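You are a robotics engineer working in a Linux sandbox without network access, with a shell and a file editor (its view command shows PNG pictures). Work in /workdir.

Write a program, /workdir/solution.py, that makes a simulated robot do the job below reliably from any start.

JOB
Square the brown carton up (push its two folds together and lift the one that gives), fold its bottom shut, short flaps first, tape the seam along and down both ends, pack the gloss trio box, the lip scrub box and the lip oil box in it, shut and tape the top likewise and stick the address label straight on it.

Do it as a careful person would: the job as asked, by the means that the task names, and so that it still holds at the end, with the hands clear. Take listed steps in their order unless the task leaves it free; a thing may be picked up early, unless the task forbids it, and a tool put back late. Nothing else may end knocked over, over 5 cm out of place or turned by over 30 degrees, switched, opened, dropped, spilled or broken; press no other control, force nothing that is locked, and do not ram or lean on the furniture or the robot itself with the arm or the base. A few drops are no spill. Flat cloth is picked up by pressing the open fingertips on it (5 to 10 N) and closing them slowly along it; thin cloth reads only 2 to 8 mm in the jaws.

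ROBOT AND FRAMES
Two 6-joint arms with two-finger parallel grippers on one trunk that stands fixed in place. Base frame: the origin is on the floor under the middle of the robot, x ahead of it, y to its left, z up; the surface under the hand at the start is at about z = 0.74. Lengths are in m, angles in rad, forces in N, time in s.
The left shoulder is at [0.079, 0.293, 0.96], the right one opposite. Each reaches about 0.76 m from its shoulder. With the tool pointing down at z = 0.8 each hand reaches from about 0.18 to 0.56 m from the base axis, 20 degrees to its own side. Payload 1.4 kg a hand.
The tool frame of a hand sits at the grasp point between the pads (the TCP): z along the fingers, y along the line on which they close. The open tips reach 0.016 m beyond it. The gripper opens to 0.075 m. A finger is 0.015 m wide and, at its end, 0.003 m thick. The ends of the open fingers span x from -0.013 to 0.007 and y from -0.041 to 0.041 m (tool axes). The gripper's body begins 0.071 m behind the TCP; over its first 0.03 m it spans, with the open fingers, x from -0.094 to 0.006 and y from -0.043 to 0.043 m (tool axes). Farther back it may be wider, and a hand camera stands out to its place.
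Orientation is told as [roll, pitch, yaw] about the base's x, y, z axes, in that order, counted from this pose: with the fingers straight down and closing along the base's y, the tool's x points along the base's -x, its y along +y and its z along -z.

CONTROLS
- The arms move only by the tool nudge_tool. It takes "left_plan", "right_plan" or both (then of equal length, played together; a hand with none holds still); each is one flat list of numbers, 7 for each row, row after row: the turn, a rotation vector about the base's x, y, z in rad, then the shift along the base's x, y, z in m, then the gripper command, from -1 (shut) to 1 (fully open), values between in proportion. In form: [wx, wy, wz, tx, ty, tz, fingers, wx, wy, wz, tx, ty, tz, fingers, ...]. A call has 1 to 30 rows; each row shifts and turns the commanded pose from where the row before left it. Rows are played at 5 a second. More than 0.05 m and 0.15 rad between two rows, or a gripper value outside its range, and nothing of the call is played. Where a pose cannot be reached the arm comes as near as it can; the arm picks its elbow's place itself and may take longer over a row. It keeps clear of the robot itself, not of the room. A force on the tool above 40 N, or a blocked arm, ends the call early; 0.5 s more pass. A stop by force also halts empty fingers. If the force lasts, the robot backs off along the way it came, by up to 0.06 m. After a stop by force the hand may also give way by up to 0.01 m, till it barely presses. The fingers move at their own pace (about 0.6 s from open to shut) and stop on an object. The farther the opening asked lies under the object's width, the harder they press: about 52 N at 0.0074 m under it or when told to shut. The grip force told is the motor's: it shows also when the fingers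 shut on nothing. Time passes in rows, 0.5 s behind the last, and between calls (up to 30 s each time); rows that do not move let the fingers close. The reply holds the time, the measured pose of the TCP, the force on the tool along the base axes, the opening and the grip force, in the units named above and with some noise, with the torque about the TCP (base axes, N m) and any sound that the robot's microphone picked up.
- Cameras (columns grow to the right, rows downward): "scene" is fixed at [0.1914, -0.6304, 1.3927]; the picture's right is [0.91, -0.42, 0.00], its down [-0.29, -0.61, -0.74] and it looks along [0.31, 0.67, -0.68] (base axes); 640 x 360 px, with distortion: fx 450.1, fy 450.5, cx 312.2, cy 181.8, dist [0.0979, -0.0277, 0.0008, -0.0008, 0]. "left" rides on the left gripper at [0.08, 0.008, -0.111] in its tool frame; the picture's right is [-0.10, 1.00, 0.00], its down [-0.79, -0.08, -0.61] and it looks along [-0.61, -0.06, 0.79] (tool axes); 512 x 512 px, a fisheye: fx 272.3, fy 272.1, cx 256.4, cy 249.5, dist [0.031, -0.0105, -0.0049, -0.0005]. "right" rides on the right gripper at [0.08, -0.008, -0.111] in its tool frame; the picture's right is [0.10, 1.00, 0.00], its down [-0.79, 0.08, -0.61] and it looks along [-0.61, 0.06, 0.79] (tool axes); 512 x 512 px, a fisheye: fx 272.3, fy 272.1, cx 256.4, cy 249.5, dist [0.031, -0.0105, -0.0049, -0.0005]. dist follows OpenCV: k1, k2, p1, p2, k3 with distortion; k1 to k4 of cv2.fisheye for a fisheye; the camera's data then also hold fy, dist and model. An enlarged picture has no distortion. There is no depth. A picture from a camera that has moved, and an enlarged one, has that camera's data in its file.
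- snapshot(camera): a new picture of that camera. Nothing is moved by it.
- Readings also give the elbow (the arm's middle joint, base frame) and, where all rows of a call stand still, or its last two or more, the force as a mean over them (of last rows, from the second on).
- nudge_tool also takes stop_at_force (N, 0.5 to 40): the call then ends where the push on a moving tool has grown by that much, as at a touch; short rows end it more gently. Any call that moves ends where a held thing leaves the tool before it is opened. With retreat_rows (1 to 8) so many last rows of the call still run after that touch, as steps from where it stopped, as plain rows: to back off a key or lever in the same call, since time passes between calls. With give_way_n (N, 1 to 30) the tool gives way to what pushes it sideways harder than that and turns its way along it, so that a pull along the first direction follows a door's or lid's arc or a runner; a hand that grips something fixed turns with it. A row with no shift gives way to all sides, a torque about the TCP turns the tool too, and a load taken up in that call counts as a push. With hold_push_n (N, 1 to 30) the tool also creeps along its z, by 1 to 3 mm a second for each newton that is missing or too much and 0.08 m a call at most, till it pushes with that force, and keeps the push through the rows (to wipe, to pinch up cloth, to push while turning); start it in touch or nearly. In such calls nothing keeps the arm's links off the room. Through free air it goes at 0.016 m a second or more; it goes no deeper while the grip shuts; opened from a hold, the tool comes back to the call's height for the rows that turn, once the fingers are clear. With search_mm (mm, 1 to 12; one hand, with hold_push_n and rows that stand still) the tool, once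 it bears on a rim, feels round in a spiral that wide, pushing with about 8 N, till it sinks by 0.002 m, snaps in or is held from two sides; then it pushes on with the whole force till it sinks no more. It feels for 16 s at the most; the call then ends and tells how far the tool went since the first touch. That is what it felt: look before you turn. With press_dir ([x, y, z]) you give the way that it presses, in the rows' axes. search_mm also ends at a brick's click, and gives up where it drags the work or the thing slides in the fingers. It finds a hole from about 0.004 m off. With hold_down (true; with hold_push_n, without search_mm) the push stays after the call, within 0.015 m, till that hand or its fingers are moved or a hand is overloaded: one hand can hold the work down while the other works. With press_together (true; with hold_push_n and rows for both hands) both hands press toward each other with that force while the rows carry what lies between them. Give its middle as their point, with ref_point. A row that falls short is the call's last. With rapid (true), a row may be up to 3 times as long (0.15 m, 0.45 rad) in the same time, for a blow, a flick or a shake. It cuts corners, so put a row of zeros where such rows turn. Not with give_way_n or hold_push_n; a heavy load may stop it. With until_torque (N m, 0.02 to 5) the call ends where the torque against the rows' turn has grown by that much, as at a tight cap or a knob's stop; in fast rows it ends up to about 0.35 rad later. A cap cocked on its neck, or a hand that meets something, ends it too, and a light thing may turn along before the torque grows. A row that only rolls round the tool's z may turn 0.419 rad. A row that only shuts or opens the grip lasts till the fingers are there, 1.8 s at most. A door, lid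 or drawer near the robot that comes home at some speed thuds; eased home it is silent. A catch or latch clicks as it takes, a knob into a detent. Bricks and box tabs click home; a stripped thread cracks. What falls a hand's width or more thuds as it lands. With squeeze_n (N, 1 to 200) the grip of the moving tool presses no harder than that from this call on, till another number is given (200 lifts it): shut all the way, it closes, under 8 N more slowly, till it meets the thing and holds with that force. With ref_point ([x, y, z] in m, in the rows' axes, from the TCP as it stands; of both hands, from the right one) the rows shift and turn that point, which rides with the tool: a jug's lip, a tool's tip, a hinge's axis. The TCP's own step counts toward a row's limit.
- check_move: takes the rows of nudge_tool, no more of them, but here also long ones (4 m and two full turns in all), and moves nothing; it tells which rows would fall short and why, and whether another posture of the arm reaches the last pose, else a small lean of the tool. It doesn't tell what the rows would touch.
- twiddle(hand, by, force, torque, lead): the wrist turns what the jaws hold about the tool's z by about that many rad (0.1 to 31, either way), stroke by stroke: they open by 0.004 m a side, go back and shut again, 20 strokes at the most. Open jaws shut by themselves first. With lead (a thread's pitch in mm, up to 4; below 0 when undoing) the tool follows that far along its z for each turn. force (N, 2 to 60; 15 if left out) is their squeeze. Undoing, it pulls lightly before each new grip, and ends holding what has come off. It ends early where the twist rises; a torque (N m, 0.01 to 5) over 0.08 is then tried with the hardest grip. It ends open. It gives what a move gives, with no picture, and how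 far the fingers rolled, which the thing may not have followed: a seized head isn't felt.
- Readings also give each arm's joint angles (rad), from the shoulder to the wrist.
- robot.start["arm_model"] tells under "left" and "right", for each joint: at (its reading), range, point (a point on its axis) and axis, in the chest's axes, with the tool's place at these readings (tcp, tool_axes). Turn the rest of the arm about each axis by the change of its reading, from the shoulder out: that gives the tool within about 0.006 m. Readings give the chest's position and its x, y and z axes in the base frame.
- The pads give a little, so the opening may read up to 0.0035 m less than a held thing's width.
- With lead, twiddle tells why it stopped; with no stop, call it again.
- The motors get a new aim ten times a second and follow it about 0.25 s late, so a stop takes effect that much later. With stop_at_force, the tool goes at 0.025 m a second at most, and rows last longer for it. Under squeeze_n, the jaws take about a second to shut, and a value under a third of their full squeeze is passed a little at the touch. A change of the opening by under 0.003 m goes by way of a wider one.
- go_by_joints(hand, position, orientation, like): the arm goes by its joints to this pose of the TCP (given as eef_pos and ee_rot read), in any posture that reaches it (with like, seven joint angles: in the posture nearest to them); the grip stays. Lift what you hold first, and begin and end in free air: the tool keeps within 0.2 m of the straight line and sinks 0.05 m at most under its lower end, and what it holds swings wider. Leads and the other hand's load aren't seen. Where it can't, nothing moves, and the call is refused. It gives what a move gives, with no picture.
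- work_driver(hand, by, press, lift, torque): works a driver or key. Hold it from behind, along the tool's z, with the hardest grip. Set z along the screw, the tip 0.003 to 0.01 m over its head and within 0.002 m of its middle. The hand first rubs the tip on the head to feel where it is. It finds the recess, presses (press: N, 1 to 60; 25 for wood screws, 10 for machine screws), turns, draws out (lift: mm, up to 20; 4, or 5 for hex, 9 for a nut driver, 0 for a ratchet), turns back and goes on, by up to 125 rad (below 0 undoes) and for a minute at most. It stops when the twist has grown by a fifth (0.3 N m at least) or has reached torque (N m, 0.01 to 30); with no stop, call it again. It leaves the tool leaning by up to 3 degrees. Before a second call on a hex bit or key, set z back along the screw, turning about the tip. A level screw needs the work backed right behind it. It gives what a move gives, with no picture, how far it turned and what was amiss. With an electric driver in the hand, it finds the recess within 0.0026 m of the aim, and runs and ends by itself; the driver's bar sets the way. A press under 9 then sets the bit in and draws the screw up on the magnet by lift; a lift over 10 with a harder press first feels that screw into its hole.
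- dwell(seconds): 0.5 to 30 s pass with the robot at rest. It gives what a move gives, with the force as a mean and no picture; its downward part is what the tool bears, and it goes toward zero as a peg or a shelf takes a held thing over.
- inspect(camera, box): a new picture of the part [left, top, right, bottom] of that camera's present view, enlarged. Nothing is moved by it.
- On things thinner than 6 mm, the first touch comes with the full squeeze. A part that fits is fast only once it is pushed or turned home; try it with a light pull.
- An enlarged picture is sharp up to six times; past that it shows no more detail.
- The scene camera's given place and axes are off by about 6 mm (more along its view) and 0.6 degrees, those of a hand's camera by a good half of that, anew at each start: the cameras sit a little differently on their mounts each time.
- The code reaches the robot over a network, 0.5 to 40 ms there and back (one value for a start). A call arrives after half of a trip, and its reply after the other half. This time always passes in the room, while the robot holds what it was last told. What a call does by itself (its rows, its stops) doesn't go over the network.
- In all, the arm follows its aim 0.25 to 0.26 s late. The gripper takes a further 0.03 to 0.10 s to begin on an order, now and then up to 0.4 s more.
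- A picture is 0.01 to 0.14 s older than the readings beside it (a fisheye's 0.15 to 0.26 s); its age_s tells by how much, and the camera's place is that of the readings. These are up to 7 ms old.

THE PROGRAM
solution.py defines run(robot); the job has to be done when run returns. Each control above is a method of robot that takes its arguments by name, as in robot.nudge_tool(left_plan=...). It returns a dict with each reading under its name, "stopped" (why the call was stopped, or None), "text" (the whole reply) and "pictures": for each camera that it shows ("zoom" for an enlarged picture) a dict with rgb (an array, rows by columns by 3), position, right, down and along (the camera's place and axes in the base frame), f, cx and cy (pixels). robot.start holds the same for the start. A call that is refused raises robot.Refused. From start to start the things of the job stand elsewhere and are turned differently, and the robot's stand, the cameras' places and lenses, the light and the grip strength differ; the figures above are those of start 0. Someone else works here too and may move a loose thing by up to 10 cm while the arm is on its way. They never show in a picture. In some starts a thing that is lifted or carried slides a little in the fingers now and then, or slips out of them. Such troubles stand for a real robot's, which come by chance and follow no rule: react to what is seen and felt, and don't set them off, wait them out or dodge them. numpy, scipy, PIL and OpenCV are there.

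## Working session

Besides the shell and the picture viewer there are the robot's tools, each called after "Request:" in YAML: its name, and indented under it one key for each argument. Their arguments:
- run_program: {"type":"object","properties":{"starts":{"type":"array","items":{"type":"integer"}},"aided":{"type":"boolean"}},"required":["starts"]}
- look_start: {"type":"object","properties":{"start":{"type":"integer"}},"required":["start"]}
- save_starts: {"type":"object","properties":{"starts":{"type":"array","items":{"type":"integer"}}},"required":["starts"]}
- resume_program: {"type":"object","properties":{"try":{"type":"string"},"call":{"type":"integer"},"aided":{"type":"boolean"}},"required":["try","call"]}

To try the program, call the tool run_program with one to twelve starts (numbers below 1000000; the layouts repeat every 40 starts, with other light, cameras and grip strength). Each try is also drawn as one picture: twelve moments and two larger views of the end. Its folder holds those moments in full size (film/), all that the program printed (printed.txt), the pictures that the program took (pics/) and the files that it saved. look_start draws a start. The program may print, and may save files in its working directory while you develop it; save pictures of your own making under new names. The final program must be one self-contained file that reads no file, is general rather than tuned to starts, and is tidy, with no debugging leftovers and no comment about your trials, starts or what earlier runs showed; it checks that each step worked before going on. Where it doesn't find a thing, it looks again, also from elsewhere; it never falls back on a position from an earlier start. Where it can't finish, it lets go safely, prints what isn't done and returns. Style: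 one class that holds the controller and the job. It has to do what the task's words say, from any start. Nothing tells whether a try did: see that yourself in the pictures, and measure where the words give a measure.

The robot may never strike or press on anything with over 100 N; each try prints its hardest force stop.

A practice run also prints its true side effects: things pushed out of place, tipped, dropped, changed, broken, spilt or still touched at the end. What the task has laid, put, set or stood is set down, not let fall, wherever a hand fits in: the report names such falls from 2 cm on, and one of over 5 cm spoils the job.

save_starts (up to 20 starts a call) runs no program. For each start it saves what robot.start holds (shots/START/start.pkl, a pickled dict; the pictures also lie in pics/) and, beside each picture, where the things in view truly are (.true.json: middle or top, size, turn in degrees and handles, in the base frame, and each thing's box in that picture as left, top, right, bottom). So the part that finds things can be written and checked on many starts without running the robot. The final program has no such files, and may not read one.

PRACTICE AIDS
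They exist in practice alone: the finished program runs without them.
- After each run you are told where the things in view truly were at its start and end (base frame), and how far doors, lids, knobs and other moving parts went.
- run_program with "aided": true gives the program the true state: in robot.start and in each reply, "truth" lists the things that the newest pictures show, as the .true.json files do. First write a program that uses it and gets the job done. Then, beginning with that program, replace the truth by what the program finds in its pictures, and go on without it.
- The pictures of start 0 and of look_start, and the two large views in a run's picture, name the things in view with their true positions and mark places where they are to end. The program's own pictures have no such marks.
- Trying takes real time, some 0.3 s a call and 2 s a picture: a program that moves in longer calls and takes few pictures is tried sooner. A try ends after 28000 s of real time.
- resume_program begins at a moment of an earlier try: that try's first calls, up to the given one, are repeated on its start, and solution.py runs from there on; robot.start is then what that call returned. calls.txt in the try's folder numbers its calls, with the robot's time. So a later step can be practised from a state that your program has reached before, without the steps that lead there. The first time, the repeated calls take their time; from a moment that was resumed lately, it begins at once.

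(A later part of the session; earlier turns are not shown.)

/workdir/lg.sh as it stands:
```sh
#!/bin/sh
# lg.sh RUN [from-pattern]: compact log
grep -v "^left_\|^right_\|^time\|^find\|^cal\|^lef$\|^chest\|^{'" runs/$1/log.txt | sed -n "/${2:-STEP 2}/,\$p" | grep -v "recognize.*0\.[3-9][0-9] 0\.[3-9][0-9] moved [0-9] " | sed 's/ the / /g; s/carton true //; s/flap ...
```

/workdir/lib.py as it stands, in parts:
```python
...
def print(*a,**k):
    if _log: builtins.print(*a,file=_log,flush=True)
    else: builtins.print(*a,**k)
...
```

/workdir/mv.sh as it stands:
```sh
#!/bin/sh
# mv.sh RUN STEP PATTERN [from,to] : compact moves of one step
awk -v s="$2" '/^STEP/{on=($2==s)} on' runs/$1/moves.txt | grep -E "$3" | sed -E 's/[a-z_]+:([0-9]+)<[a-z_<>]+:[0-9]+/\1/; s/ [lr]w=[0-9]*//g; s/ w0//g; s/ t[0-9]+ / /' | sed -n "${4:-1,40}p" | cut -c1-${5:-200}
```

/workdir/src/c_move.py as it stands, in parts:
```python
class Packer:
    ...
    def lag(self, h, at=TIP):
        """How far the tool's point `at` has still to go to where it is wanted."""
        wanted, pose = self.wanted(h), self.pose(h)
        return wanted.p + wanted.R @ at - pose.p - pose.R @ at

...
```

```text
truly, at the start (base frame, m): brown carton middle [0.415, -0.136, 0.742], turned -84.0 degrees; gloss trio box middle [0.317, 0.209, 0.753], turned 23.0 degrees; brown carton inside top [0.371, -0.14, 0.823], turned -84.0 degrees; lip scrub box middle [0.55, 0.323, 0.76], turned 13.0 degrees; lip oil box middle [0.592, 0.201, 0.756], turned 9.0 degrees; address label middle [0.586, 0.092, 0.815], turned -91.0 degrees; brown carton left bottom flap middle [0.325, -0.115, 0.748], turned to 0.0 degrees (shut 90.0, open 0.0); brown carton front bottom flap middle [0.324, -0.145, 0.742], turned to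 0.0 degrees (shut 90.0, open 0.0); brown carton left wall middle [0.412, -0.106, 0.748], turned to 2.0 degrees (shut 90.0, open 0.0); label feeder middle [0.612, 0.091, 0.777], turned -91.0 degrees; brown carton back bottom flap middle [0.341, -0.304, 0.751], turned to 0.0 degrees (shut 90.0, open 0.0); brown carton left top flap middle [0.499, -0.097, 0.748], turned to 0.0 degrees (shut 90.0, open 0.0); brown carton right bottom flap middle [0.348, -0.334, 0.745], turned to -0.0 degrees (shut 90.0, open 0.0); brown carton back wall middle [0.432, -0.295, 0.751], turned to 178.0 degrees (shut 90.0, open 0.0); brown carton front top flap middle [0.506, -0.126, 0.742], turned to 0.0 degrees (shut 90.0, open 0.0); brown carton right wall middle [0.435, -0.325, 0.745], turned to 2.0 degrees (shut 90.0, open 0.0)
truly, at the end (base frame, m): brown carton middle [0.375, 0.081, 0.742], turned -87.0 degrees; gloss trio box middle [0.323, 0.23, 0.753], turned 3.0 degrees; lip scrub box middle [0.55, 0.323, 0.76], turned 13.0 degrees; lip oil box middle [0.592, 0.201, 0.756], turned 9.0 degrees; address label middle [0.586, 0.092, 0.815], turned -91.0 degrees; brown carton left wall middle [0.37, 0.178, 0.823], turned to 78.9 degrees (shut 90.0, open 0.0); brown carton left bottom flap middle [0.283, 0.173, 0.823], turned to 0.2 degrees (shut 90.0, open 0.0); brown carton left top flap middle [0.457, 0.182, 0.822], turned to 1.0 degrees (shut 90.0, open 0.0); brown carton back wall middle [0.377, 0.051, 0.903], turned to 101.1 degrees (shut 90.0, open 0.0); brown carton back bottom flap middle [0.286, 0.046, 0.902], turned to 1.3 degrees (shut 90.0, open 0.0); brown carton back top flap middle [0.468, 0.056, 0.903], turned to -0.1 degrees (shut 90.0, open 0.0); brown carton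 front bottom flap middle [0.284, 0.076, 0.742], turned to 0.9 degrees (shut 90.0, open 0.0); red tape gun middle [0.478, -0.604, 0.769], turned 13.0 degrees; brown carton right wall middle [0.383, -0.046, 0.822], turned to 78.9 degrees (shut 90.0, open 0.0); brown carton right bottom flap middle [0.295, -0.051, 0.822], turned to -0.7 degrees (shut 90.0, open 0.0); brown carton right top flap middle [0.47, -0.041, 0.822], turned to 0.2 degrees (shut 90.0, open 0.0)
truly, parts that move: brown carton left bottom flap turns from 90 (shut) to 0 (open) degrees: 0 at the start, -0.3 to 0.2 on the way, 0.2 at the end; brown carton front bottom flap turns from 90 (shut) to 0 (open) degrees: 0 at the start, 0 to 4.4 on the way, 0.9 at the end; brown carton left wall turns from 90 (shut) to 0 (open) degrees: 2 at the start, 2 to 135 on the way, 78.9 at the end; brown carton back bottom flap turns from 90 (shut) to 0 (open) degrees: 0 at the start, -6.6 to 12.2 on the way, 1.3 at the end; brown carton left top flap turns from 90 (shut) to 0 (open) degrees: 0 at the start, -0.9 to 2.6 on the way, 1 at the end; brown carton right bottom flap turns from 90 (shut) to 0 (open) degrees: -0 at the start, -1.5 to -0 on the way, -0.7 at the end; brown carton back wall turns from 90 (shut) to 0 (open) degrees: 178 at the start, 45 to 178 on the way, 101.1 at the end; brown carton front top flap turns from 90 (shut) to 0 (open) degrees: 0 at the start, 0 to 5.7 on the way, 0.8 at the end
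Trying to square the carton up: neither fold gives.
Trying to stand the carton bottom up: an arm cannot follow its way.
Trying to stand the carton bottom up: the right arm cannot reach a place on its way.
Trying to stand the carton bottom up: the right arm cannot reach a place on its way.
Trying to stand the carton bottom up: a move was stopped (stopped in row 8 (left hand): the arm was blocked; the commanded pose is now the measured one).
Not done: stand the carton bottom up; fold the bottom's short flaps; fold the bottom's long flaps; tape the bottom; turn the carton over; pack the gloss trio box; pack the lip scrub box; pack the lip oil box; fold the top's short flaps; fold the top's long flaps; tape the top; put the tape gun back; stick the label on

start 220: the program ran to its end; ended at 1719 s after 756 calls; force stops 0; side effects: none; picture: runs/057_start220/film.png
truly, at the start (base frame, m): brown carton middle [0.41, -0.14, 0.742], turned -65.0 degrees; gloss trio box middle [0.302, 0.124, 0.753], turned -69.0 degrees; brown carton inside top [0.37, -0.159, 0.823], turned -65.0 degrees; lip scrub box middle [0.426, 0.282, 0.76], turned 23.0 degrees; lip oil box middle [0.414, 0.069, 0.756], turned -133.0 degrees; address label middle [0.579, 0.173, 0.815], turned -73.0 degrees; brown carton left bottom flap middle [0.318, -0.15, 0.748], turned to 0.0 degrees (shut 90.0, open 0.0); brown carton front bottom flap middle [0.327, -0.179, 0.742], turned to 0.0 degrees (shut 90.0, open 0.0); brown carton left wall middle [0.397, -0.113, 0.748], turned to 2.0 degrees (shut 90.0, open 0.0); brown carton back bottom flap middle [0.395, -0.324, 0.751], turned to 0.0 degrees (shut 90.0, open 0.0); brown carton back wall middle [0.477, -0.285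, 0.751], turned to 178.0 degrees (shut 90.0, open 0.0); brown carton left top flap middle [0.477, -0.076, 0.748], turned to 0.0 degrees (shut 90.0, open 0.0); brown carton front top flap middle [0.493, -0.102, 0.742], turned to 0.0 degrees (shut 90.0, open 0.0); brown carton right wall middle [0.49, -0.313, 0.745], turned to 2.0 degrees (shut 90.0, open 0.0); brown carton back top flap middle [0.56, -0.247, 0.751], turned to 0.0 degrees (shut 90.0, open 0.0); label feeder middle [0.604, 0.18, 0.777], turned -73.0 degrees
truly, at the end (base frame, m): brown carton middle [0.375, -0.136, 0.792], turned 147.0 degrees; address label middle [0.437, -0.04, 0.845], turned -124.0 degrees; red tape gun middle [0.432, -0.56, 0.769], turned 25.0 degrees; brown carton right wall middle [0.326, -0.006, 0.792], turned to 89.7 degrees (shut 90.0, open 0.0); brown carton front top flap middle [0.398, -0.102, 0.843], turned to 90.2 degrees (shut 90.0, open 0.0); brown carton back top flap middle [0.442, -0.033, 0.843], turned to 90.3 degrees (shut 90.0, open 0.0); brown carton back wall middle [0.464, 0.002, 0.792], turned to 90.3 degrees (shut 90.0, open 0.0); label feeder middle [0.604, 0.18, 0.777], turned -73.0 degrees; brown carton left top flap middle [0.479, -0.106, 0.839], turned to 90.0 degrees (shut 90.0, open 0.0); brown carton left wall middle [0.514, -0.128, 0.792], turned to 89.7 degrees (shut 90.0, open 0.0)
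truly, parts that move: brown carton left bottom flap turns from 90 (shut) to 0 (open) degrees: 0 at the start, 0 to 152.2 on the way, 89.7 at the end; brown carton front bottom flap turns from 90 (shut) to 0 (open) degrees: 0 at the start, -2.1 to 90.4 on the way, 90 at the end; brown carton left wall turns from 90 (shut) to 0 (open) degrees: 2 at the start, 2 to 135 on the way, 89.7 at the end; brown carton back bottom flap turns from 90 (shut) to 0 (open) degrees: 0 at the start, -5.9 to 90.4 on the way, 90 at the end; brown carton back wall turns from 90 (shut) to 0 (open) degrees: 178 at the start, 45 to 178 on the way, 90.3 at the end; brown carton left top flap turns from 90 (shut) to 0 (open) degrees: 0 at the start, -1.2 to 136.9 on the way, 90 at the end; brown carton front top flap turns from 90 (shut) to 0 (open) degrees: 0 at the start, -31.1 to 90.3 on the way, 90.2 at the end; brown carton right wall turns from 90 (shut) to 0 (open) degrees: 2 at the start, 2 to 135 on the way, 89.7 at the end

start 222: the program ran to its end; ended at 1554 s after 686 calls; force stops 0; side effects: none; picture: runs/057_start222/film.png
truly, at the start (base frame, m): gloss trio box middle [0.311, 0.195, 0.753], turned 74.0 degrees; brown carton inside top [0.426, -0.024, 0.823], turned -103.0 degrees; lip scrub box middle [0.453, 0.29, 0.76], turned 32.0 degrees; lip oil box middle [0.478, 0.195, 0.756], turned -178.0 degrees; address label middle [0.643, 0.223, 0.815], turned -94.0 degrees; brown carton back bottom flap middle [0.345, -0.169, 0.751], turned to 0.0 degrees (shut 90.0, open 0.0); brown carton front bottom flap middle [0.381, -0.014, 0.742], turned to 0.0 degrees (shut 90.0, open 0.0); brown carton right bottom flap middle [0.342, -0.2,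 0.745], turned to -0.0 degrees (shut 90.0, open 0.0); brown carton left bottom flap middle [0.391, 0.015, 0.748], turned to 0.0 degrees (shut 90.0, open 0.0); brown carton back wall middle [0.434, -0.19, 0.751], turned to 178.0 degrees (shut 90.0, open 0.0); brown carton right wall middle [0.427, -0.219, 0.745], turned to 2.0 degrees (shut 90.0, open 0.0); brown carton left wall middle [0.477, -0.005, 0.748], turned to 2.0 degrees (shut 90.0, open 0.0); brown carton back top flap middle [0.523, -0.21, 0.751], turned to 0.0 degrees (shut 90.0, open 0.0); brown carton front top flap middle [0.559, -0.055, 0.742], turned to 0.0 degrees (shut 90.0, open 0.0); brown carton left top flap middle [0.562, -0.024, 0.748], turned to 0.0 degrees (shut 90.0, open 0.0); label feeder middle [0.669, 0.221, 0.777], turned -94.0 degrees
truly, at the end (base frame, m): brown carton middle [0.435, -0.14, 0.792], turned 158.0 degrees; address label middle [0.476, -0.028, 0.845], turned -112.0 degrees; red tape gun middle [0.448, -0.523, 0.769], turned 27.0 degrees; brown carton right top flap middle [0.397, -0.035, 0.837], turned to 93.6 degrees (shut 90.0, open 0.0); brown carton right wall middle [0.359, -0.021, 0.792], turned to 87.8 degrees (shut 90.0, open 0.0); brown carton back top flap middle [0.475, -0.024, 0.843], turned to 90.2 degrees (shut 90.0, open 0.0); brown carton front top flap middle [0.45, -0.102, 0.843], turned to 90.2 degrees (shut 90.0, open 0.0); brown carton back wall middle [0.491, 0.014, 0.792], turned to 92.2 degrees (shut 90.0, open 0.0); brown carton left top flap middle [0.528, -0.091, 0.839], turned to 90.6 degrees (shut 90.0, open 0.0); label feeder middle [0.669, 0.221, 0.777], turned -94.0 degrees
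truly, parts that move: brown carton back bottom flap turns from 90 (shut) to 0 (open) degrees: 0 at the start, -2 to 90.4 on the way, 90 at the end; brown carton front bottom flap turns from 90 (shut) to 0 (open) degrees: 0 at the start, -0.1 to 90.4 on the way, 90 at the end; brown carton right bottom flap turns from 90 (shut) to 0 (open) degrees: -0 at the start, -0 to 154.8 on the way, 89.7 at the end; brown carton left bottom flap turns from 90 (shut) to 0 (open) degrees: 0 at the start, 0 to 155.9 on the way, 89.7 at the end; brown carton back wall turns from 90 (shut) to 0 (open) degrees: 178 at the start, 45 to 178 on the way, 92.2 at the end; brown carton right wall turns from 90 (shut) to 0 (open) degrees: 2 at the start, 2 to 135 on the way, 87.8 at the end; brown carton left wall turns from 90 (shut) to 0 (open) degrees: 2 at the start, 2 to 135 on the way, 87.8 at the end; brown carton back top flap turns from 90 (shut) to 0 (open) degrees: 0 at the start, -29.3 to 90.2 on the way, 90.2 at the end

start 227: the program ran to its end; ended at 1699 s after 726 calls; force stops 0; side effects: none; picture: runs/057_start227/film.png
truly, at the start (base frame, m): brown carton middle [0.436, -0.228, 0.742], turned -83.0 degrees; gloss trio box middle [0.429, 0.263, 0.753], turned -59.0 degrees; brown carton inside top [0.391, -0.234, 0.823], turned -83.0 degrees; lip scrub box middle [0.451, 0.108, 0.76], turned 165.0 degrees; lip oil box middle [0.364, -0.014, 0.756], turned 24.0 degrees; address label middle [0.59, 0.098, 0.815], turned -80.0 degrees; brown carton left bottom flap middle [0.345, -0.209, 0.748], turned to 0.0 degrees (shut 90.0, open 0.0); brown carton front bottom flap middle [0.345, -0.239, 0.742], turned to 0.0 degrees (shut 90.0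, open 0.0); brown carton left wall middle [0.432, -0.198, 0.748], turned to 2.0 degrees (shut 90.0, open 0.0); brown carton left top flap middle [0.519, -0.188, 0.748], turned to 0.0 degrees (shut 90.0, open 0.0); brown carton back bottom flap middle [0.365, -0.398, 0.751], turned to 0.0 degrees (shut 90.0, open 0.0); brown carton front top flap middle [0.526, -0.217, 0.742], turned to 0.0 degrees (shut 90.0, open 0.0); brown carton back wall middle [0.455, -0.387, 0.751], turned to 178.0 degrees (shut 90.0, open 0.0); brown carton right bottom flap middle [0.372, -0.427, 0.745], turned to -0.0 degrees (shut 90.0, open 0.0); label feeder middle [0.616, 0.103, 0.777], turned -80.0 degrees; brown carton right wall middle [0.459, -0.417, 0.745], turned to 2.0 degrees (shut 90.0, open 0.0)
truly, at the end (base frame, m): brown carton middle [0.394, -0.198, 0.792], turned 148.0 degrees; lip scrub box middle [0.416, -0.156, 0.793], turned -121.0 degrees; address label middle [0.59, 0.098, 0.815], turned -80.0 degrees; brown carton front top flap middle [0.411, -0.171, 0.868], turned to 51.4 degrees (shut 90.0, open 0.0); brown carton left top flap middle [0.494, -0.165, 0.837], turned to 92.6 degrees (shut 90.0, open 0.0); brown carton right top flap middle [0.375, -0.088, 0.839], turned to 90.3 degrees (shut 90.0, open 0.0); brown carton left wall middle [0.53, -0.185, 0.792], turned to 87.8 degrees (shut 90.0, open 0.0); brown carton back top flap middle [0.459, -0.081, 0.87], turned to 48.5 degrees (shut 90.0, open 0.0); brown carton right wall middle [0.339, -0.068, 0.792], turned to 87.8 degrees (shut 90.0, open 0.0); brown carton left bottom flap middle [0.494, -0.165, 0.746], turned to 89.7 degrees (shut 90.0, open 0.0); label feeder middle [0.616, 0.103, 0.777], turned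 -80.0 degrees; brown carton back wall middle [0.475, -0.055, 0.793], turned to 92.2 degrees (shut 90.0, open 0.0)
truly, parts that move: brown carton left bottom flap turns from 90 (shut) to 0 (open) degrees: 0 at the start, -0.1 to 158.8 on the way, 89.7 at the end; brown carton front bottom flap turns from 90 (shut) to 0 (open) degrees: 0 at the start, -1.8 to 90.5 on the way, 89.9 at the end; brown carton left wall turns from 90 (shut) to 0 (open) degrees: 2 at the start, 2 to 130.3 on the way, 87.8 at the end; brown carton left top flap turns from 90 (shut) to 0 (open) degrees: 0 at the start, 0 to 153.3 on the way, 92.6 at the end; brown carton back bottom flap turns from 90 (shut) to 0 (open) degrees: 0 at the start, -3 to 90.3 on the way, 89.9 at the end; brown carton front top flap turns from 90 (shut) to 0 (open) degrees: 0 at the start, -32.7 to 89.6 on the way, 51.4 at the end; brown carton back wall turns from 90 (shut) to 0 (open) degrees: 178 at the start, 49.7 to 178 on the way, 92.2 at the end; brown carton right bottom flap turns from 90 (shut) to 0 (open) degrees: -0 at the start, -0 to 151 on the way, 89.7 at the end
Trying to tape the bottom: a move was stopped (stopped in row 11 (right hand): the held thing left the tool; the commanded pose is now the measured one).
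Trying to tape the bottom: a move was stopped (stopped in row 17 (right hand): the held thing left the tool; the commanded pose is now the measured one).
Trying to tape the bottom: the right hand finds no room for its work.
Trying to tape the top: the right hand finds no room for its work.
Trying to tape the top: the right hand finds no room for its work.
Trying to tape the top: the right hand finds no room for its work.
Trying to tape the top: the right hand finds no room for its work.
Not done: tape the top; put the tape gun back; stick the label on

start 233: the program ran to its end; ended at 922 s after 411 calls; force stops 0; side effects: none; picture: runs/057_start233/film.png
truly, at the start (base frame, m): brown carton middle [0.534, -0.156, 0.742], turned -69.0 degrees; gloss trio box middle [0.424, 0.049, 0.753], turned 123.0 degrees; brown carton inside top [0.492, -0.172, 0.823], turned -69.0 degrees; lip scrub box middle [0.362, 0.174, 0.76], turned -118.0 degrees; lip oil box middle [0.485, 0.178, 0.756], turned -77.0 degrees; address label middle [0.644, 0.182, 0.815], turned -90.0 degrees; brown carton left bottom flap middle [0.441, -0.16, 0.748], turned to 0.0 degrees (shut 90.0, open 0.0); brown carton front bottom flap middle [0.449, -0.189, 0.742], turned to 0.0 degrees (shut 90.0, open 0.0); brown carton left wall middle [0.523, -0.128, 0.748], turned to 2.0 degrees (shut 90.0, open 0.0); brown carton back bottom flap middle [0.507, -0.338, 0.751], turned to 0.0 degrees (shut 90.0, open 0.0); brown carton left top flap middle [0.604, -0.095, 0.748], turned to 0.0 degrees (shut 90.0, open 0.0); label feeder middle [0.67, 0.182, 0.777], turned -90.0 degrees; brown carton right bottom flap middle [0.522, -0.364, 0.745], turned to -0.0 degrees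 (shut 90.0, open 0.0); brown carton front top flap middle [0.619, -0.122, 0.742], turned to 0.0 degrees (shut 90.0, open 0.0); brown carton back wall middle [0.592, -0.304, 0.751], turned to 178.0 degrees (shut 90.0, open 0.0); brown carton right wall middle [0.603, -0.333, 0.745], turned to 2.0 degrees (shut 90.0, open 0.0)
truly, at the end (base frame, m): brown carton middle [0.37, -0.11, 0.871], turned -32.0 degrees; gloss trio box middle [0.436, 0.275, 0.753], turned 177.0 degrees; brown carton inside top [0.414, -0.04, 0.916], turned -32.0 degrees; lip scrub box middle [0.339, 0.256, 0.76], turned -10.0 degrees; lip oil box middle [0.347, 0.355, 0.756], turned 11.0 degrees; address label middle [0.644, 0.182, 0.815], turned -90.0 degrees; brown carton left wall middle [0.322, 0.018, 0.871], turned to 87.6 degrees (shut 90.0, open 0.0); brown carton left bottom flap middle [0.356, -0.005, 0.916], turned to 93.4 degrees (shut 90.0, open 0.0); brown carton back bottom flap middle [0.446, -0.001, 0.948], turned to 51.0 degrees (shut 90.0, open 0.0); brown carton back wall middle [0.463, 0.025, 0.871], turned to 92.4 degrees (shut 90.0, open 0.0); brown carton left top flap middle [0.323, 0.017, 0.784], turned to 1.1 degrees (shut 90.0, open 0.0); brown carton front bottom flap middle [0.387, -0.082, 0.947], turned to 52.2 degrees (shut 90.0, open 0.0); brown carton back top flap middle [0.463, 0.025, 0.78], turned to 1.0 degrees (shut 90.0, open 0.0); brown carton front top flap middle [0.37, -0.109, 0.78], turned to 0.2 degrees (shut 90.0, open 0.0); brown carton right bottom flap middle [0.478, -0.079, 0.916], turned to 92.8 degrees (shut 90.0, open 0.0); brown carton right wall middle [0.511, -0.102, 0.871], turned to 87.6 degrees (shut 90.0, open 0.0)
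truly, parts that move: brown carton left bottom flap turns from 90 (shut) to 0 (open) degrees: 0 at the start, 0 to 154.1 on the way, 93.4 at the end; brown carton front bottom flap turns from 90 (shut) to 0 (open) degrees: 0 at the start, -1.5 to 90.4 on the way, 52.2 at the end; brown carton left wall turns from 90 (shut) to 0 (open) degrees: 2 at the start, 2 to 135 on the way, 87.6 at the end; brown carton back bottom flap turns from 90 (shut) to 0 (open) degrees: 0 at the start, -5.9 to 88.9 on the way, 51 at the end; brown carton left top flap turns from 90 (shut) to 0 (open) degrees: 0 at the start, 0 to 1.4 on the way, 1.1 at the end; brown carton right bottom flap turns from 90 (shut) to 0 (open) degrees: -0 at the start, -0 to 153.2 on the way, 92.8 at the end; brown carton front top flap turns from 90 (shut) to 0 (open) degrees: 0 at the start, -1.5 to 1.8 on the way, 0.2 at the end; brown carton back wall turns from 90 (shut) to 0 (open) degrees: 178 at the start, 45 to 178 on the way, 92.4 at the end
Trying to tape the bottom: a move was stopped (stopped in row 16 (right hand): the held thing left the tool; the commanded pose is now the measured one).
Trying to tape the bottom: the right hand finds no room for its work.
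Trying to tape the bottom: the right hand finds no room for its work.
Trying to tape the bottom: the right hand finds no room for its work.
Not done: tape the bottom; turn the carton over; pack the gloss trio box; pack the lip scrub box; pack the lip oil box; fold the top's short flaps; fold the top's long flaps; tape the top; put the tape gun back; stick the label on

start 239: the program ran to its end; ended at 1818 s after 769 calls; force stops 0; side effects: none; picture: runs/057_start239/film.png
truly, at the start (base frame, m): gloss trio box middle [0.338, 0.208, 0.753], turned 30.0 degrees; brown carton inside top [0.435, -0.163, 0.823], turned -99.0 degrees; lip scrub box middle [0.288, -0.046, 0.76], turned -68.0 degrees; lip oil box middle [0.603, 0.21, 0.756], turned -154.0 degrees; address label middle [0.589, 0.088, 0.815], turned -119.0 degrees; brown carton front bottom flap middle [0.389, -0.156, 0.742], turned to 0.0 degrees (shut 90.0, open 0.0); brown carton left bottom flap middle [0.397, -0.127, 0.748], turned to 0.0 degrees (shut 90.0, open 0.0); brown carton back bottom flap middle [0.363, -0.314, 0.751], turned to 0.0 degrees (shut 90.0, open 0.0); brown carton left wall middle [0.484, -0.141, 0.748], turned to 2.0 degrees (shut 90.0, open 0.0); brown carton right bottom flap middle [0.363, -0.344, 0.745], turned to -0.0 degrees (shut 90.0, open 0.0); brown carton back wall middle [0.454, -0.328, 0.751], turned to 178.0 degrees (shut 90.0, open 0.0); brown carton right wall middle [0.449, -0.358, 0.745], turned to 2.0 degrees (shut 90.0, open 0.0); brown carton left top flap middle [0.57, -0.154, 0.748], turned to 0.0 degrees (shut 90.0, open 0.0); brown carton front top flap middle [0.569, -0.185, 0.742], turned to 0.0 degrees (shut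 90.0, open 0.0); brown carton back top flap middle [0.544, -0.343, 0.751], turned to 0.0 degrees (shut 90.0, open 0.0); brown carton right top flap middle [0.535, -0.372, 0.745], turned to -0.0 degrees (shut 90.0, open 0.0)
truly, at the end (base frame, m): brown carton middle [0.307, -0.062, 0.792], turned 90.0 degrees; gloss trio box middle [0.369, -0.065, 0.76], turned -91.0 degrees; lip scrub box middle [0.359, -0.05, 0.793], turned -89.0 degrees; lip oil box middle [0.427, -0.059, 0.763], turned 90.0 degrees; address label middle [0.589, 0.088, 0.815], turned -119.0 degrees; red tape gun middle [0.422, -0.515, 0.769], turned 35.0 degrees; brown carton right top flap middle [0.39, 0.016, 0.856], turned to 64.8 degrees (shut 90.0, open 0.0); brown carton right wall middle [0.389, 0.053, 0.792], turned to 87.9 degrees (shut 90.0, open 0.0); brown carton left wall middle [0.389, -0.171, 0.792], turned to 87.9 degrees (shut 90.0, open 0.0); brown carton left top flap middle [0.388, -0.131, 0.835], turned to 95.8 degrees (shut 90.0, open 0.0); brown carton front top flap middle [0.298, -0.062, 0.883], turned to -12.8 degrees (shut 90.0, open 0.0); brown carton right bottom flap middle [0.39, 0.012, 0.745], turned to 89.7 degrees (shut 90.0, open 0.0); brown carton back top flap middle [0.479, -0.056, 0.883], turned to -11.1 degrees (shut 90.0, open 0.0); brown carton left bottom flap middle [0.388, -0.13, 0.745], turned to 89.7 degrees (shut 90.0, open 0.0); brown carton back wall middle [0.471, -0.056, 0.792], turned to 92.1 degrees (shut 90.0, open 0.0); label feeder middle [0.612, 0.075, 0.777], turned -119.0 degrees
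truly, parts that move: brown carton front bottom flap turns from 90 (shut) to 0 (open) degrees: 0 at the start, -1.5 to 90.5 on the way, 90 at the end; brown carton left bottom flap turns from 90 (shut) to 0 (open) degrees: 0 at the start, 0 to 158.4 on the way, 89.7 at the end; brown carton back bottom flap turns from 90 (shut) to 0 (open) degrees: 0 at the start, -3.9 to 90.4 on the way, 90 at the end; brown carton left wall turns from 90 (shut) to 0 (open) degrees: 2 at the start, 2 to 135 on the way, 87.9 at the end; brown carton right bottom flap turns from 90 (shut) to 0 (open) degrees: -0 at the start, -0.8 to 155.2 on the way, 89.7 at the end; brown carton back wall turns from 90 (shut) to 0 (open) degrees: 178 at the start, 45 to 178 on the way, 92.1 at the end; brown carton right wall turns from 90 (shut) to 0 (open) degrees: 2 at the start, 2 to 135 on the way, 87.9 at the end; brown carton left top flap turns from 90 (shut) to 0 (open) degrees: 0 at the start, -0.2 to 157 on the way, 95.8 at the end
Trying to fold the top's short flaps: the short flaps do not stay down.
Trying to fold the top's short flaps: the short flaps do not stay down.
Trying to fold the top's short flaps: the short flaps do not stay down.
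Trying to fold the top's short flaps: the short flaps do not stay down.
Not done: fold the top's short flaps; fold the top's long flaps; tape the top; put the tape gun back; stick the label on
```

```bash
cd /workdir; cp -r src src_057; for s in 200 205 227 233; do echo == $s; grep -A7 "^STOP" runs/057_start$s/log.txt | grep -v "^{\|carton true\|^STEP" | cut -c1-200; done
```

```text
== 200
STOP put:1379<tape:1947 1441.7 stopped in row 8 (right hand): the held thing left the tool; the commanded pose is now the measured one
TROUBLE a move was stopped (stopped in row 8 (right hand): the held thing left the tool; the commanded pose is now the measured one) ['tape:1947', 'put:1379', 'go:951', 'play:2238', 'play:803']
  #92 seam ####################################################.######
  #93 recognize tape gun 0.49 0.45 moved 81 err -4,2 1.4 at 511,-468 54 locate:1196
  #94 recognize tape gun 0.58 0.39 moved 3 err -2,1 1.3 at 513,-469 54 locate:1196
== 205
STOP tape:1942<logged:2264 1435.8 stopped in row 11 (right hand): the held thing left the tool; the commanded pose is now the measured one
TROUBLE a move was stopped (stopped in row 11 (right hand): the held thing left the tool; the commanded pose is now the measured one) ['tape:1942', 'go:951', 'play:2238', 'play:803']
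  #94 recognize tape gun 0.46 0.48 moved 165 err 1,1 -0.2 at 514,-536 48 locate:1196
  #95 recognize tape gun 0.62 0.47 moved 5 err 4,4 0.4 at 516,-533 48 locate:1196
  #96 recognize tape gun 0.48 0.56 moved 7 err 5,-2 -0.1 at 517,-539 48 pick:1332
== 227
STOP pick:1347<take_gun:1828 742.1 stopped in row 11 (right hand): the held thing left the tool; the commanded pose is now the measured one
TROUBLE a move was stopped (stopped in row 11 (right hand): the held thing left the tool; the commanded pose is now the measured one) ['tape:1941', 'take_gun:1828', 'pick:1347', 'move:834', 'play:2238
  #63 recognize tape gun 0.59 0.50 moved 19 err -3,-1 -0.7 at 426,-622 14 locate:1196
  #64 recognize tape gun 0.58 0.55 moved 2 err -4,-3 -0.6 at 426,-624 14 pick:1332
stopped 394 tape:1947<logged:2264<work:2099 stopped in row 17 (right hand): the held thing left the tool; the comm
STOP put:1379<tape:1947 897.2 stopped in row 17 (right hand): the held thing left the tool; the commanded pose is now the measured one
TROUBLE a move was stopped (stopped in row 17 (right hand): the held thing left the tool; the commanded pose is now the measured one) ['tape:1947', 'put:1379', 'go:951', 'play:2238', 'play:803']
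  #68 recognize tape gun 0.35 0.36 moved 208 err -46,29 -83.9 at 557,-703 -2 locate:1196
  #69 recognize tape gun 0.63 0.49 moved 279 err 0,-3 0.4 at 603,-735 82 locate:1196
  #70 recognize tape gun 0.62 0.47 moved 7 err -5,-3 0.1 at 597,-735 82 locate:1196
TROUBLE the right hand finds no room for its work ['tape:1941', 'take_gun:1827', 'shift_gun:1815', 'pick:1330', 'choose:881']
== 233
STOP tape:1942<logged:2264 732.6 stopped in row 16 (right hand): the held thing left the tool; the commanded pose is now the measured one
TROUBLE a move was stopped (stopped in row 16 (right hand): the held thing left the tool; the commanded pose is now the measured one) ['tape:1942', 'go:951', 'play:2238', 'play:803']
  #58 recognize tape gun 0.13 0.18 moved None err ? at 592,-136 -20 locate:1196
find tape gun 0.49 198,14 1.9 at 728,-341 82
  #67 recognize tape gun 0.61 0.48 moved 21 err -1,2 -0.4 at 734,-336 86 locate:1196
TROUBLE the right hand finds no room for its work ['tape:1941', 'take_gun:1827', 'shift_gun:1815', 'pick:1330', 'choose:881']
```

```bash
cd /workdir; ./lg.sh 057_start212 "STEP 2" 170; ./mv.sh 057_start212 2 "squeeze" 1,24 200 | sed 's/ q[-0-9,]*//g; s/ off[0-9/]*//g';  ./lg.sh 057_start219 "STEP 2" 210 | grep -v "^stopped\|^STOP"
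```

```text
S2 109 t218
  #35 recognize flat carton 0.73 0.32 moved 15 err 0,0 0.0 at 339,-192 -89 locate:1196
TROUBLE neither fold gives ['square:1538']
  #37 342,-182,747 u0,-100,0 skew 87 0,0,0,0/0,0,0,0 | guess off -3,-10,-1 0,0,1 | fit 0.48/6 err 0,-4,4 0,0,0 1 50,7,-7,1 work:2099
TROUBLE neither fold gives ['square:1538']
  #41 346,-172,748 u-1,-100,0 skew 87 0,0,0,0/0,0,0,0 | guess off -3,-12,-2 0,0,1 | fit 0.51/6 err 3,-1,2 0,0,0 -1 0,2,2,-1 work:2099
  #43 recognize flat carton 0.72 0.24 moved 1 err 3,0 0.2 at 349,-171 -91 locate:1196
  #45 recognize flat carton 0.77 0.28 moved 10 err 1,-3 0.1 at 335,-197 -89 locate:1196
TROUBLE neither fold gives ['square:1538']
  #47 339,-188,748 u-1,-100,0 skew 87 0,0,0,0/0,0,0,0 | guess off -4,-9,-2 0,0,1 | fit 0.48/6 err 3,-1,3 0,0,0 -0 0,1,2,-2 work:2099
TROUBLE neither fold gives ['square:1538']
  #51 343,-177,748 u-2,-100,0 skew 87 0,0,0,0/0,0,0,0 | guess off -6,-11,-2 0,0,1 | fit 0.50/6 err 3,-1,1 0,0,0 -0 -1,1,3,2 work:2099
END call 255 t551
136 1515 l:320,21,753 lag7,-3,-1 F-2,17,10 r:328,-371,758 lag4,-10,-4 F-2,-11,4 bw=178
137 1515 l:320,21,754 lag7,-3,-2 F-1,17,8 r:337,-357,818 lag-6,-12,-4 F0,-12,0 bw=156
138 1515 l:321,20,754 lag6,-1,-2 F-2,23,6 r:337,-354,822 lag-6,-15,-8 F0,-18,3 bw=154
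139 1515 l:321,19,755 lag5,0,-3 F-2,27,3 r:336,-352,823 lag-5,-16,-9 F1,-21,6 bw=154
140 1515 l:319,22,753 lag8,-4,-1 F-2,13,10 r:327,-372,758 lag5,-9,-4 F-4,-7,9 bw=178
141 1515 l:318,25,752 lag9,-6,0 F-3,5,11 r:328,-377,754 lag4,-5,0 F-2,0,3 bw=178
165 1515 l:329,32,753 lag4,-5,-1 F-3,19,12 r:330,-362,754 lag4,-11,0 F-1,-12,1 bw=178
166 1515 l:329,32,754 lag4,-5,-2 F-2,16,8 r:342,-346,818 lag-8,-14,-4 F-1,-13,1 bw=154
167 1515 l:330,30,754 lag2,-3,-2 F-2,25,7 r:341,-343,822 lag-8,-17,-8 F1,-18,5 bw=153
168 1515 l:331,29,755 lag1,-2,-3 F-1,27,6 r:341,-342,824 lag-8,-19,-9 F1,-21,7 bw=152
169 1515 l:328,33,753 lag4,-6,-1 F0,12,10 r:331,-363,754 lag2,-10,0 F-2,-5,5 bw=178
170 1515 l:327,35,752 lag5,-9,1 F1,4,12 r:333,-367,754 lag1,-6,0 F-1,2,4 bw=178
205 1515 l:316,17,753 lag6,-4,-1 F0,17,10 r:325,-375,756 lag4,-11,-2 F-4,-10,4 bw=178
206 1515 l:317,17,754 lag6,-4,-1 F-1,19,8 r:336,-360,820 lag-9,-13,-5 F0,-12,1 bw=155
207 1515 l:318,16,754 lag4,-2,-2 F-3,26,7 r:336,-357,823 lag-8,-17,-9 F1,-18,4 bw=153
208 1515 l:318,15,755 lag4,-1,-3 F-2,28,6 r:335,-356,824 lag-8,-18,-10 F1,-21,6 bw=153
209 1515 l:316,18,753 lag7,-5,-1 F-1,13,12 r:328,-377,756 lag0,-10,-2 F-3,-6,4 bw=178
210 1515 l:314,21,752 lag8,-7,0 F0,4,10 r:329,-380,754 lag-1,-6,-1 F-2,2,2 bw=178
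234 1515 l:322,28,753 lag6,-5,-1 F1,18,12 r:324,-365,756 lag2,-12,-1 F-3,-10,1 bw=178
235 1515 l:322,28,754 lag5,-5,-1 F-3,19,9 r:333,-349,821 lag-8,-15,-6 F0,-13,1 bw=154
236 1515 l:323,26,754 lag4,-3,-2 F-1,24,8 r:333,-346,824 lag-7,-18,-10 F0,-19,3 bw=152
237 1515 l:324,25,755 lag4,-2,-2 F-1,28,6 r:333,-345,825 lag-7,-20,-11 F1,-22,6 bw=152
238 1515 l:321,29,753 lag6,-6,-1 F-2,13,10 r:325,-366,755 lag1,-11,-1 F0,-7,2 bw=178
239 1515 l:320,31,752 lag8,-9,0 F1,3,12 r:326,-370,754 lag0,-6,0 F-2,1,3 bw=178
S2 93 t184
  #31 recognize flat carton 0.80 0.28 moved 3 err -1,1 -0.4 at 408,-216 -84 locate:1196
  #33 recognize flat carton 0.75 0.28 moved 6 err -1,1 0.3 at 362,-145 -90 locate:1196
TROUBLE neither fold gives ['square:1538']
  #35 367,-138,746 u0,-100,0 skew 88 0,0,0,0/0,0,0,0 | guess off -5,-8,0 0,0,0 | fit 0.48/6 err -1,0,1 0,0,-1 -1 4,1,-2,1 work:2099
  #39 373,-66,823 u0,-100,0 skew 7 0,0,0,0/0,1,0,0 | guess off -6,19,1 0,0,0 | fit 0.46/4 err 0,1,0 0,0,0 -1 -2,2,3,2 square:1553
S3 167 t351
  #43 392,-70,811 u-12,-99,0 skew 33 -2,0,2,1/0,1,0,0 | guess off -12,0,59 6,90,5 | fit 0.50/28 err 2,2,3 0,0,1 0 1,1,-1,-4 lead_carton:1589
  #47 314,-24,818 u2,-100,0 skew 22 -1,0,0,1/0,-1,0,0 | guess off 66,-46,52 -1,90,-1 | fit 0.52/28 err 5,2,0 0,0,0 -0 0,1,-1,0 lead_carton:1589
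SHORT 219 lead_carton:1577<place_carton:1597<stand_up:1603 right row 10 (row 10: arm would meet robot's body; short by 0.018 m and 0.07 rad)
SHORT 220 lead_carton:1577<place_carton:1597<stand_up:1603 right row 1 (row 1: arm would meet robot's body; short by 0.021 m and 0.087 rad)
SHORT 221 lead_carton:1577<place_carton:1597<stand_up:1603 right row 1 (row 1: arm would meet robot's body; short by 0.03 m and 0.122 rad)
SHORT 222 lead_carton:1577<place_carton:1597<stand_up:1603 right row 1 (row 1: arm would meet robot's body; short by 0.024 m and 0.122 rad)
SHORT 223 lead_carton:1577<place_carton:1597<stand_up:1603 right row 1 (row 1: arm would meet robot's body; short by 0.026 m and 0.14 rad)
SHORT 224 lead_carton:1577<place_carton:1597<stand_up:1603 right row 1 (row 1: arm would meet robot's body; short by 0.023 m and 0.14 rad)
SHORT 225 lead_carton:1577<place_carton:1597<stand_up:1603 right row 1 (row 1: arm would meet robot's body; short by 0.02 m and 0.14 rad)
SHORT 226 lead_carton:1577<place_carton:1597<stand_up:1603 right row 1 (row 1: arm would meet robot's body; short by 0.017 m and 0.14 rad)
SHORT 227 lead_carton:1577<place_carton:1597<stand_up:1603 right row 1 (row 1: arm would meet robot's body; short by 0.016 m and 0.14 rad)
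TROUBLE an arm cannot follow its way ['stand_up:1603', 'place_carton:1597', 'lead_carton:1577', 'arrive:969', 'go:951', 'play:2238', 'play:809']
SHORT 229 work:2099<run:2275<<module>:74 right row 1 (row 1: arm would meet robot's body; short by 0.008 m and 0.035 rad)
TROUBLE right arm cannot reach a place on its way ['stand_up:1602', 'square:1547', 'move:830']
  #57 340,22,821 u1,-100,0 skew 14 -1,0,1,1/0,1,0,0 | guess off -31,7,-24 0,0,-12 | fit 0.49/36 err 1,34,12 0,0,0 26 2,41,-5,3 work:2099
TROUBLE right arm cannot reach a place on its way ['stand_up:1602', 'square:1547', 'move:830']
  #59 352,73,821 u5,-100,0 skew 14 -1,0,1,1/0,1,0,0 | guess off -11,-17,12 0,0,-2 | fit 0.44/30 err -2,15,-2 0,0,0 10 -3,10,-4,-3 work:2099
TROUBLE a move was stopped (stopped in row 8 (left hand): arm was blocked; commanded pose is now measured one) ['stand_up:1602', 'square:1546', 'move:834', 'play:2238', 'play:803']
  #61 361,65,822 u6,-100,0 skew 11 -1,0,1,1/0,1,0,0 | guess off -11,24,-3 0,0,0 | fit 0.49/6 err 2,12,-1 0,0,0 7 -2,6,-4,-3 work:2099
END call 325 t880
```

```bash
cd /workdir; cat > sq2.py <<'EOF'
import sys,re,glob,numpy as np
v=lambda s: np.array(list(map(float,s.split(','))))
for run in sys.argv[1:]:
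  for d in sorted(glob.glob(f'runs/{run}_start*')):
    out=[];prev=None
    for l in open(d+'/moves.txt'):
        if 'squeeze:' not in l.split()[2]: continue
        n=int(l.split()[0]); hs=re.findall(r'([lr]):(\S+) lag(\S+) F(\S+)',l); bw=re.search(r'bw=(\d+)',l)
        if prev is None or n>prev+2: out.append('\n'+d[5:8]+'_'+d[-3:])
        prev=n; pl,pr=v(hs[0][1]),v(hs[1][1]); way=(pr-pl)/np.linalg.norm(pr-pl)
        out.append(f" {(v(hs[0][2])-v(hs[1][2]))@way:4.0f}[{180-int(bw[1]) if bw else 0:2d}]")
    print(''.join(out),end='')
print()
EOF
python3 sq2.py 056 057
```

```text
056_162  -11[ 2]   -5[ 2]  -18[27]  -10[49]  -13[81]  -15[101]
056_164  -11[ 2]   -6[ 2]  -21[30]  -13[51]  -21[84]  -24[103]
056_167  -10[ 2]  -12[25]  -17[27]  -21[29]  -26[31]  -11[49]  -14[81]  -18[100]
056_168   -8[ 2]   -1[ 2]   -6[ 2]   -7[ 2] -269[ 2] -113[ 2]  -69[ 2]  -51[ 2]
056_168   -8[ 2]   -1[ 2]  -14[26]   -6[48]   -5[79]   -6[98]
056_170   -8[ 2]   -2[ 2]   -6[ 2]   -9[ 2]  -11[ 2]   -5[ 2]    2[ 2]
056_170   -7[ 2]   -1[ 2]  -14[26]   -5[48]   -5[79]  -11[100]
056_171  -14[ 2]   -7[ 2]  -19[27]  -11[49]  -11[80]  -12[99]
056_174  -12[ 2]   -6[ 8]  -18[27]   -9[48]   -7[78]  -10[98]
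056_176   -8[ 2]   -2[ 2]  -16[29]  -12[53]  -11[82]  -17[103]
056_176   -5[88]  -23[108]
056_181   -9[ 2]   -2[ 2]  -17[28]   -9[50]  -11[82]  -14[101]
056_183  -10[ 2]   -6[ 2]  -10[ 2]  -21[27]   -9[48]  -16[82]  -18[101]
056_184   -6[ 2]   -1[ 2]  -15[28]   -8[50]  -10[81]  -15[101]
057_200  -11[ 2]   -6[ 2]   -9[ 2]  -21[29]  -12[51]  -13[82]  -17[101]
057_201  -12[ 2]   -6[ 2]  -20[26]  -14[49]  -14[79]  -16[99]
057_205   -8[ 2]   -4[ 2]  -18[28]  -10[50]  -12[82]  -15[101]
057_212   -7[ 2]   -8[24]  -12[26]  -14[26]   -5[ 2]    1[ 2]
057_212   -6[ 2]   -8[26]  -12[27]  -15[28]   -4[ 2]    3[ 2]
057_212   -7[ 2]   -7[25]  -13[27]  -15[27]   -5[ 2]    1[ 2]
057_212   -7[ 2]   -9[26]  -13[28]  -16[28]   -5[ 2]    3[ 2]
057_217   -9[ 2]   -4[ 2]  -17[27]   -9[49]   -8[80]  -12[100]
057_218   -8[ 2]   -3[ 2]  -16[28]   -8[50]  -11[81]  -15[101]
057_219   -4[ 2]    1[ 2]   -3[ 2]   -6[ 2]   -2[ 2]    5[ 2]
057_219   -5[ 2]   -1[ 2]   -4[ 2]  -16[28]   -5[48]   -5[79]  -13[100]
057_219   -7[45]  -34[93]  -32[110]
057_219  -55[103]  -38[113]
057_219  -54[107]  -49[120]
057_220   -5[ 2]    0[ 2]   -4[ 2]  -17[29]   -7[50]  -14[83]  -17[102]
057_220  -22[104]
057_222  -12[ 2]   -5[ 2]  -10[ 2]  -20[28]  -10[48]   -8[78]  -11[98]
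057_227   -7[ 2]   -1[ 2]   -6[ 2]  -19[30]   -9[51]  -14[82]  -18[102]
057_233   -8[ 2]   -3[ 2]  -16[28]  -10[50]  -14[83]  -20[103]
057_239  -11[ 2]   -6[ 2]  -17[26]  -10[49]   -9[78]   -9[98]
```

```bash
cd /workdir; for s in 200 201 205 217 218 219 220 222 227 233 239; do echo $s; awk '/^STEP 2 /{p=1} /^STEP 4 /{p=0} p' runs/057_start$s/log.txt | grep "carton true" | grep -v "work:" | sed 's/carton true //; s/flaps //; s/ | fit.* err/ err/' | cut -c1-130 | head -3; done; ./mv.sh 057_start219 3 . 1,9 200;  ./mv.sh 057_start222 3 . 1,9 200
```

```text
200
  #39 427,-19,824 u-4,-100,0 skew -2 0,0,0,0/0,1,0,1 | guess off -9,4,0 0,0,0 err 5,3,0 0,0,0 1 -2,2,1,0 square:1553
  #41 385,-12,871 u0,-100,0 skew 0 0,0,1,0/0,1,0,1 | guess off 5,2,-1 0,0,0 err 4,2,-1 0,0,0 1 -1,0,-2,1 lead_carton:1589
201
  #41 418,-67,823 u-4,-100,0 skew 6 0,0,0,0/0,0,0,0 | guess off -6,18,1 0,0,1 err -1,2,0 0,0,0 -1 0,2,5,0 square:1553
  #43 390,-16,871 u-1,-100,0 skew 5 0,0,1,0/0,0,0,1 | guess off 0,6,-1 0,0,0 err 2,2,-1 0,0,0 1 1,2,1,0 lead_carton:1589
205
  #41 388,-19,824 u-30,-95,0 skew 0 0,0,0,1/0,1,-1,0 | guess off 12,-41,0 0,0,18 err -1,0,0 0,0,1 1 1,3,-2,0 square:1553
  #43 385,-6,871 u0,-100,0 skew 3 0,0,-1,1/0,1,-1,1 | guess off 5,-4,-1 0,0,0 err 3,-3,-1 0,0,-1 0 0,-1,-4,2 lead_carton:1589
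217
  #39 442,1,823 u-10,-99,0 skew 5 0,0,0,1/0,1,0,0 | guess off -7,-54,0 0,0,7 err 0,0,0 0,0,0 1 -1,0,-2,-1 square:1553
  #41 422,-10,871 u0,-100,0 skew 8 0,0,-1,1/0,1,0,1 | guess off -2,0,-1 0,0,0 err 1,-2,-1 0,0,0 -0 0,-1,-1,-1 lead_carton:1589
218
  #64 417,-13,823 u-9,-100,0 skew 6 0,0,0,0/0,1,0,0 | guess off -5,-49,0 0,0,7 err 2,0,0 0,0,0 0 1,3,-1,-1 square:1553
  #66 388,-16,871 u0,-100,0 skew 7 0,0,-1,0/0,1,0,1 | guess off 2,6,-1 0,0,0 err 1,1,-1 0,0,0 -0 1,-1,-2,0 lead_carton:1589
219
  #39 373,-66,823 u0,-100,0 skew 7 0,0,0,0/0,1,0,0 | guess off -6,19,1 0,0,0 err 0,1,0 0,0,0 -1 -2,2,3,2 square:1553
  #43 392,-70,811 u-12,-99,0 skew 33 -2,0,2,1/0,1,0,0 | guess off -12,0,59 6,90,5 err 2,2,3 0,0,1 0 1,1,-1,-4 lead_carton:1589
  #47 314,-24,818 u2,-100,0 skew 22 -1,0,0,1/0,-1,0,0 | guess off 66,-46,52 -1,90,-1 err 5,2,0 0,0,0 -0 0,1,-1,0 lead_carton:1589
220
  #39 409,-115,822 u-2,-100,0 skew 10 0,0,0,0/0,1,0,0 | guess off -3,26,1 0,0,3 err 1,2,0 0,0,0 0 -1,0,1,-1 square:1553
  #41 410,-110,823 u-8,-100,0 skew 8 0,0,0,0/0,1,0,0 | guess off 1,22,1 0,0,3 err 3,2,1 0,0,0 -0 0,-1,2,-1 square:1553
  #43 392,-12,871 u0,-100,0 skew 8 0,0,1,0/0,1,0,1 | guess off -2,2,-1 0,0,0 err -4,-1,-1 0,0,0 -1 0,-2,-1,1 lead_carton:1589
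222
  #39 428,-44,824 u1,-100,0 skew -2 0,0,0,0/0,0,0,0 | guess off -8,2,0 0,0,0 err 3,1,0 0,0,0 0 1,2,1,-1 square:1553
  #41 388,-7,871 u1,-100,0 skew 1 0,0,0,0/0,0,0,1 | guess off 2,-3,-1 0,0,0 err 0,-1,-1 0,0,0 0 1,0,-3,3 lead_carton:1589
227
  #48 369,-3,823 u-7,-100,0 skew 6 0,0,0,0/0,1,0,0 | guess off 0,-48,0 0,0,5 err 3,2,0 0,0,-1 -0 -1,0,-2,0 square:1553
  #50 385,-11,871 u-3,-100,0 skew 5 0,0,-1,0/0,1,0,1 | guess off -5,-29,-1 0,0,1 err 3,1,-1 0,0,-1 -0 1,-1,-1,1 lead_carton:1589
  #52 374,-40,871 u1,-100,0 skew 5 0,0,-1,1/0,1,0,1 | guess off 6,0,-1 0,0,-1 err 8,2,-1 0,0,0 1 -1,0,-1,0 lead_carton:1589
233
  #43 427,-73,823 u-3,-100,0 skew 6 0,0,0,0/0,1,0,0 | guess off -4,21,1 0,0,0 err 4,4,1 0,0,0 0 -1,-1,0,-1 square:1553
  #45 388,-19,871 u1,-100,0 skew 8 0,0,1,0/0,1,0,1 | guess off 2,9,-1 0,0,0 err 3,2,-1 0,0,0 -0 1,-4,-2,0 lead_carton:1589
239
  #39 384,-75,823 u-12,-99,0 skew 6 -1,1,0,1/0,1,-1,0 | guess off 0,27,0 0,0,5 err 5,4,0 0,0,0 0 -1,-2,-1,0 square:1553
  #41 378,-53,871 u0,-100,0 skew 7 -1,1,0,1/0,1,-1,1 | guess off 2,3,-1 0,0,0 err 2,1,-1 0,0,0 0 -1,0,-3,2 lead_carton:1589
STEP 3 stand the carton bottom up call 167 real 824
168 1004 l:320,277,1013 lag-1,0,-3 F4,-1,4 off5/2 w75 q-6,-5,100,70,90,-1 bw=97
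170 969 r:233,-10,920 lag-4,-9,-19 F-2,-1,6 off21/4 w53 q73,10,173,-77,131,114 bbf=8 bw=102 fbf=4
171 762 r:231,-8,914 lag-3,-11,-13 F-3,-1,7 off24/5 w52 q73,12,173,-78,130,113 bbf=11 bw=102 fbf=4
172 762 r:232,-9,913 lag-3,-10,-12 F-2,0,1 off32/8 w52 q73,12,173,-78,130,113 bbf=11 bw=102 fbf=4
173 762 r:231,-9,912 lag-3,-11,-11 F-2,1,4 off33/8 w52 q73,12,173,-78,130,113 bbf=12 bw=102 fbf=4
174 762 r:232,-9,912 lag-4,-10,-10 F-1,1,-1 off34/8 w52 q73,12,173,-77,130,113 bbf=12 bw=102 fbf=4
175 1578 r:260,-29,891 lag0,10,12 F-2,-1,2 off19/4 w52 q63,14,174,-78,121,108 bbf=6 bw=131
176 1580 r:259,-29,887 lag2,11,16 F-2,0,2 off15/3 w26 q63,15,174,-77,121,108 bw=130
STEP 3 stand the carton bottom up call 169 real 812
170 1004 r:296,-409,1010 lag0,-1,0 F3,-1,1 off10/2 w75 q-25,-6,103,69,90,-1 bw=88
172 969 l:286,-42,901 lag0,-2,4 F-1,-1,3 off9/2 w53 q-71,20,154,-68,67,70 bw=88
173 762 l:287,-40,902 lag0,-3,3 F0,-1,-2 off7/3 w53 q-71,20,154,-68,66,70 bw=88
174 762 l:287,-46,906 lag-1,2,-1 F0,1,-1 off11/3 w53 q-71,20,153,-68,66,69 bw=88
175 1578 l:318,-47,908 lag0,4,-3 F-3,3,2 off7/1 w53 q-65,21,150,-67,72,71 bw=88
176 1580 l:318,-49,909 lag0,5,-4 F-3,3,2 off8/2 w26 q-65,21,150,-67,72,71 bw=88
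177 1581 l:385,-48,981 lag3,5,-3 F-1,0,-4 off17/2 w26 q-54,10,138,-44,83,74 bw=90
178 1582 l:386,-47,978 lag2,4,0 F-1,-1,1 off20/2 w2 q-54,10,138,-44,83,74 bw=91
```

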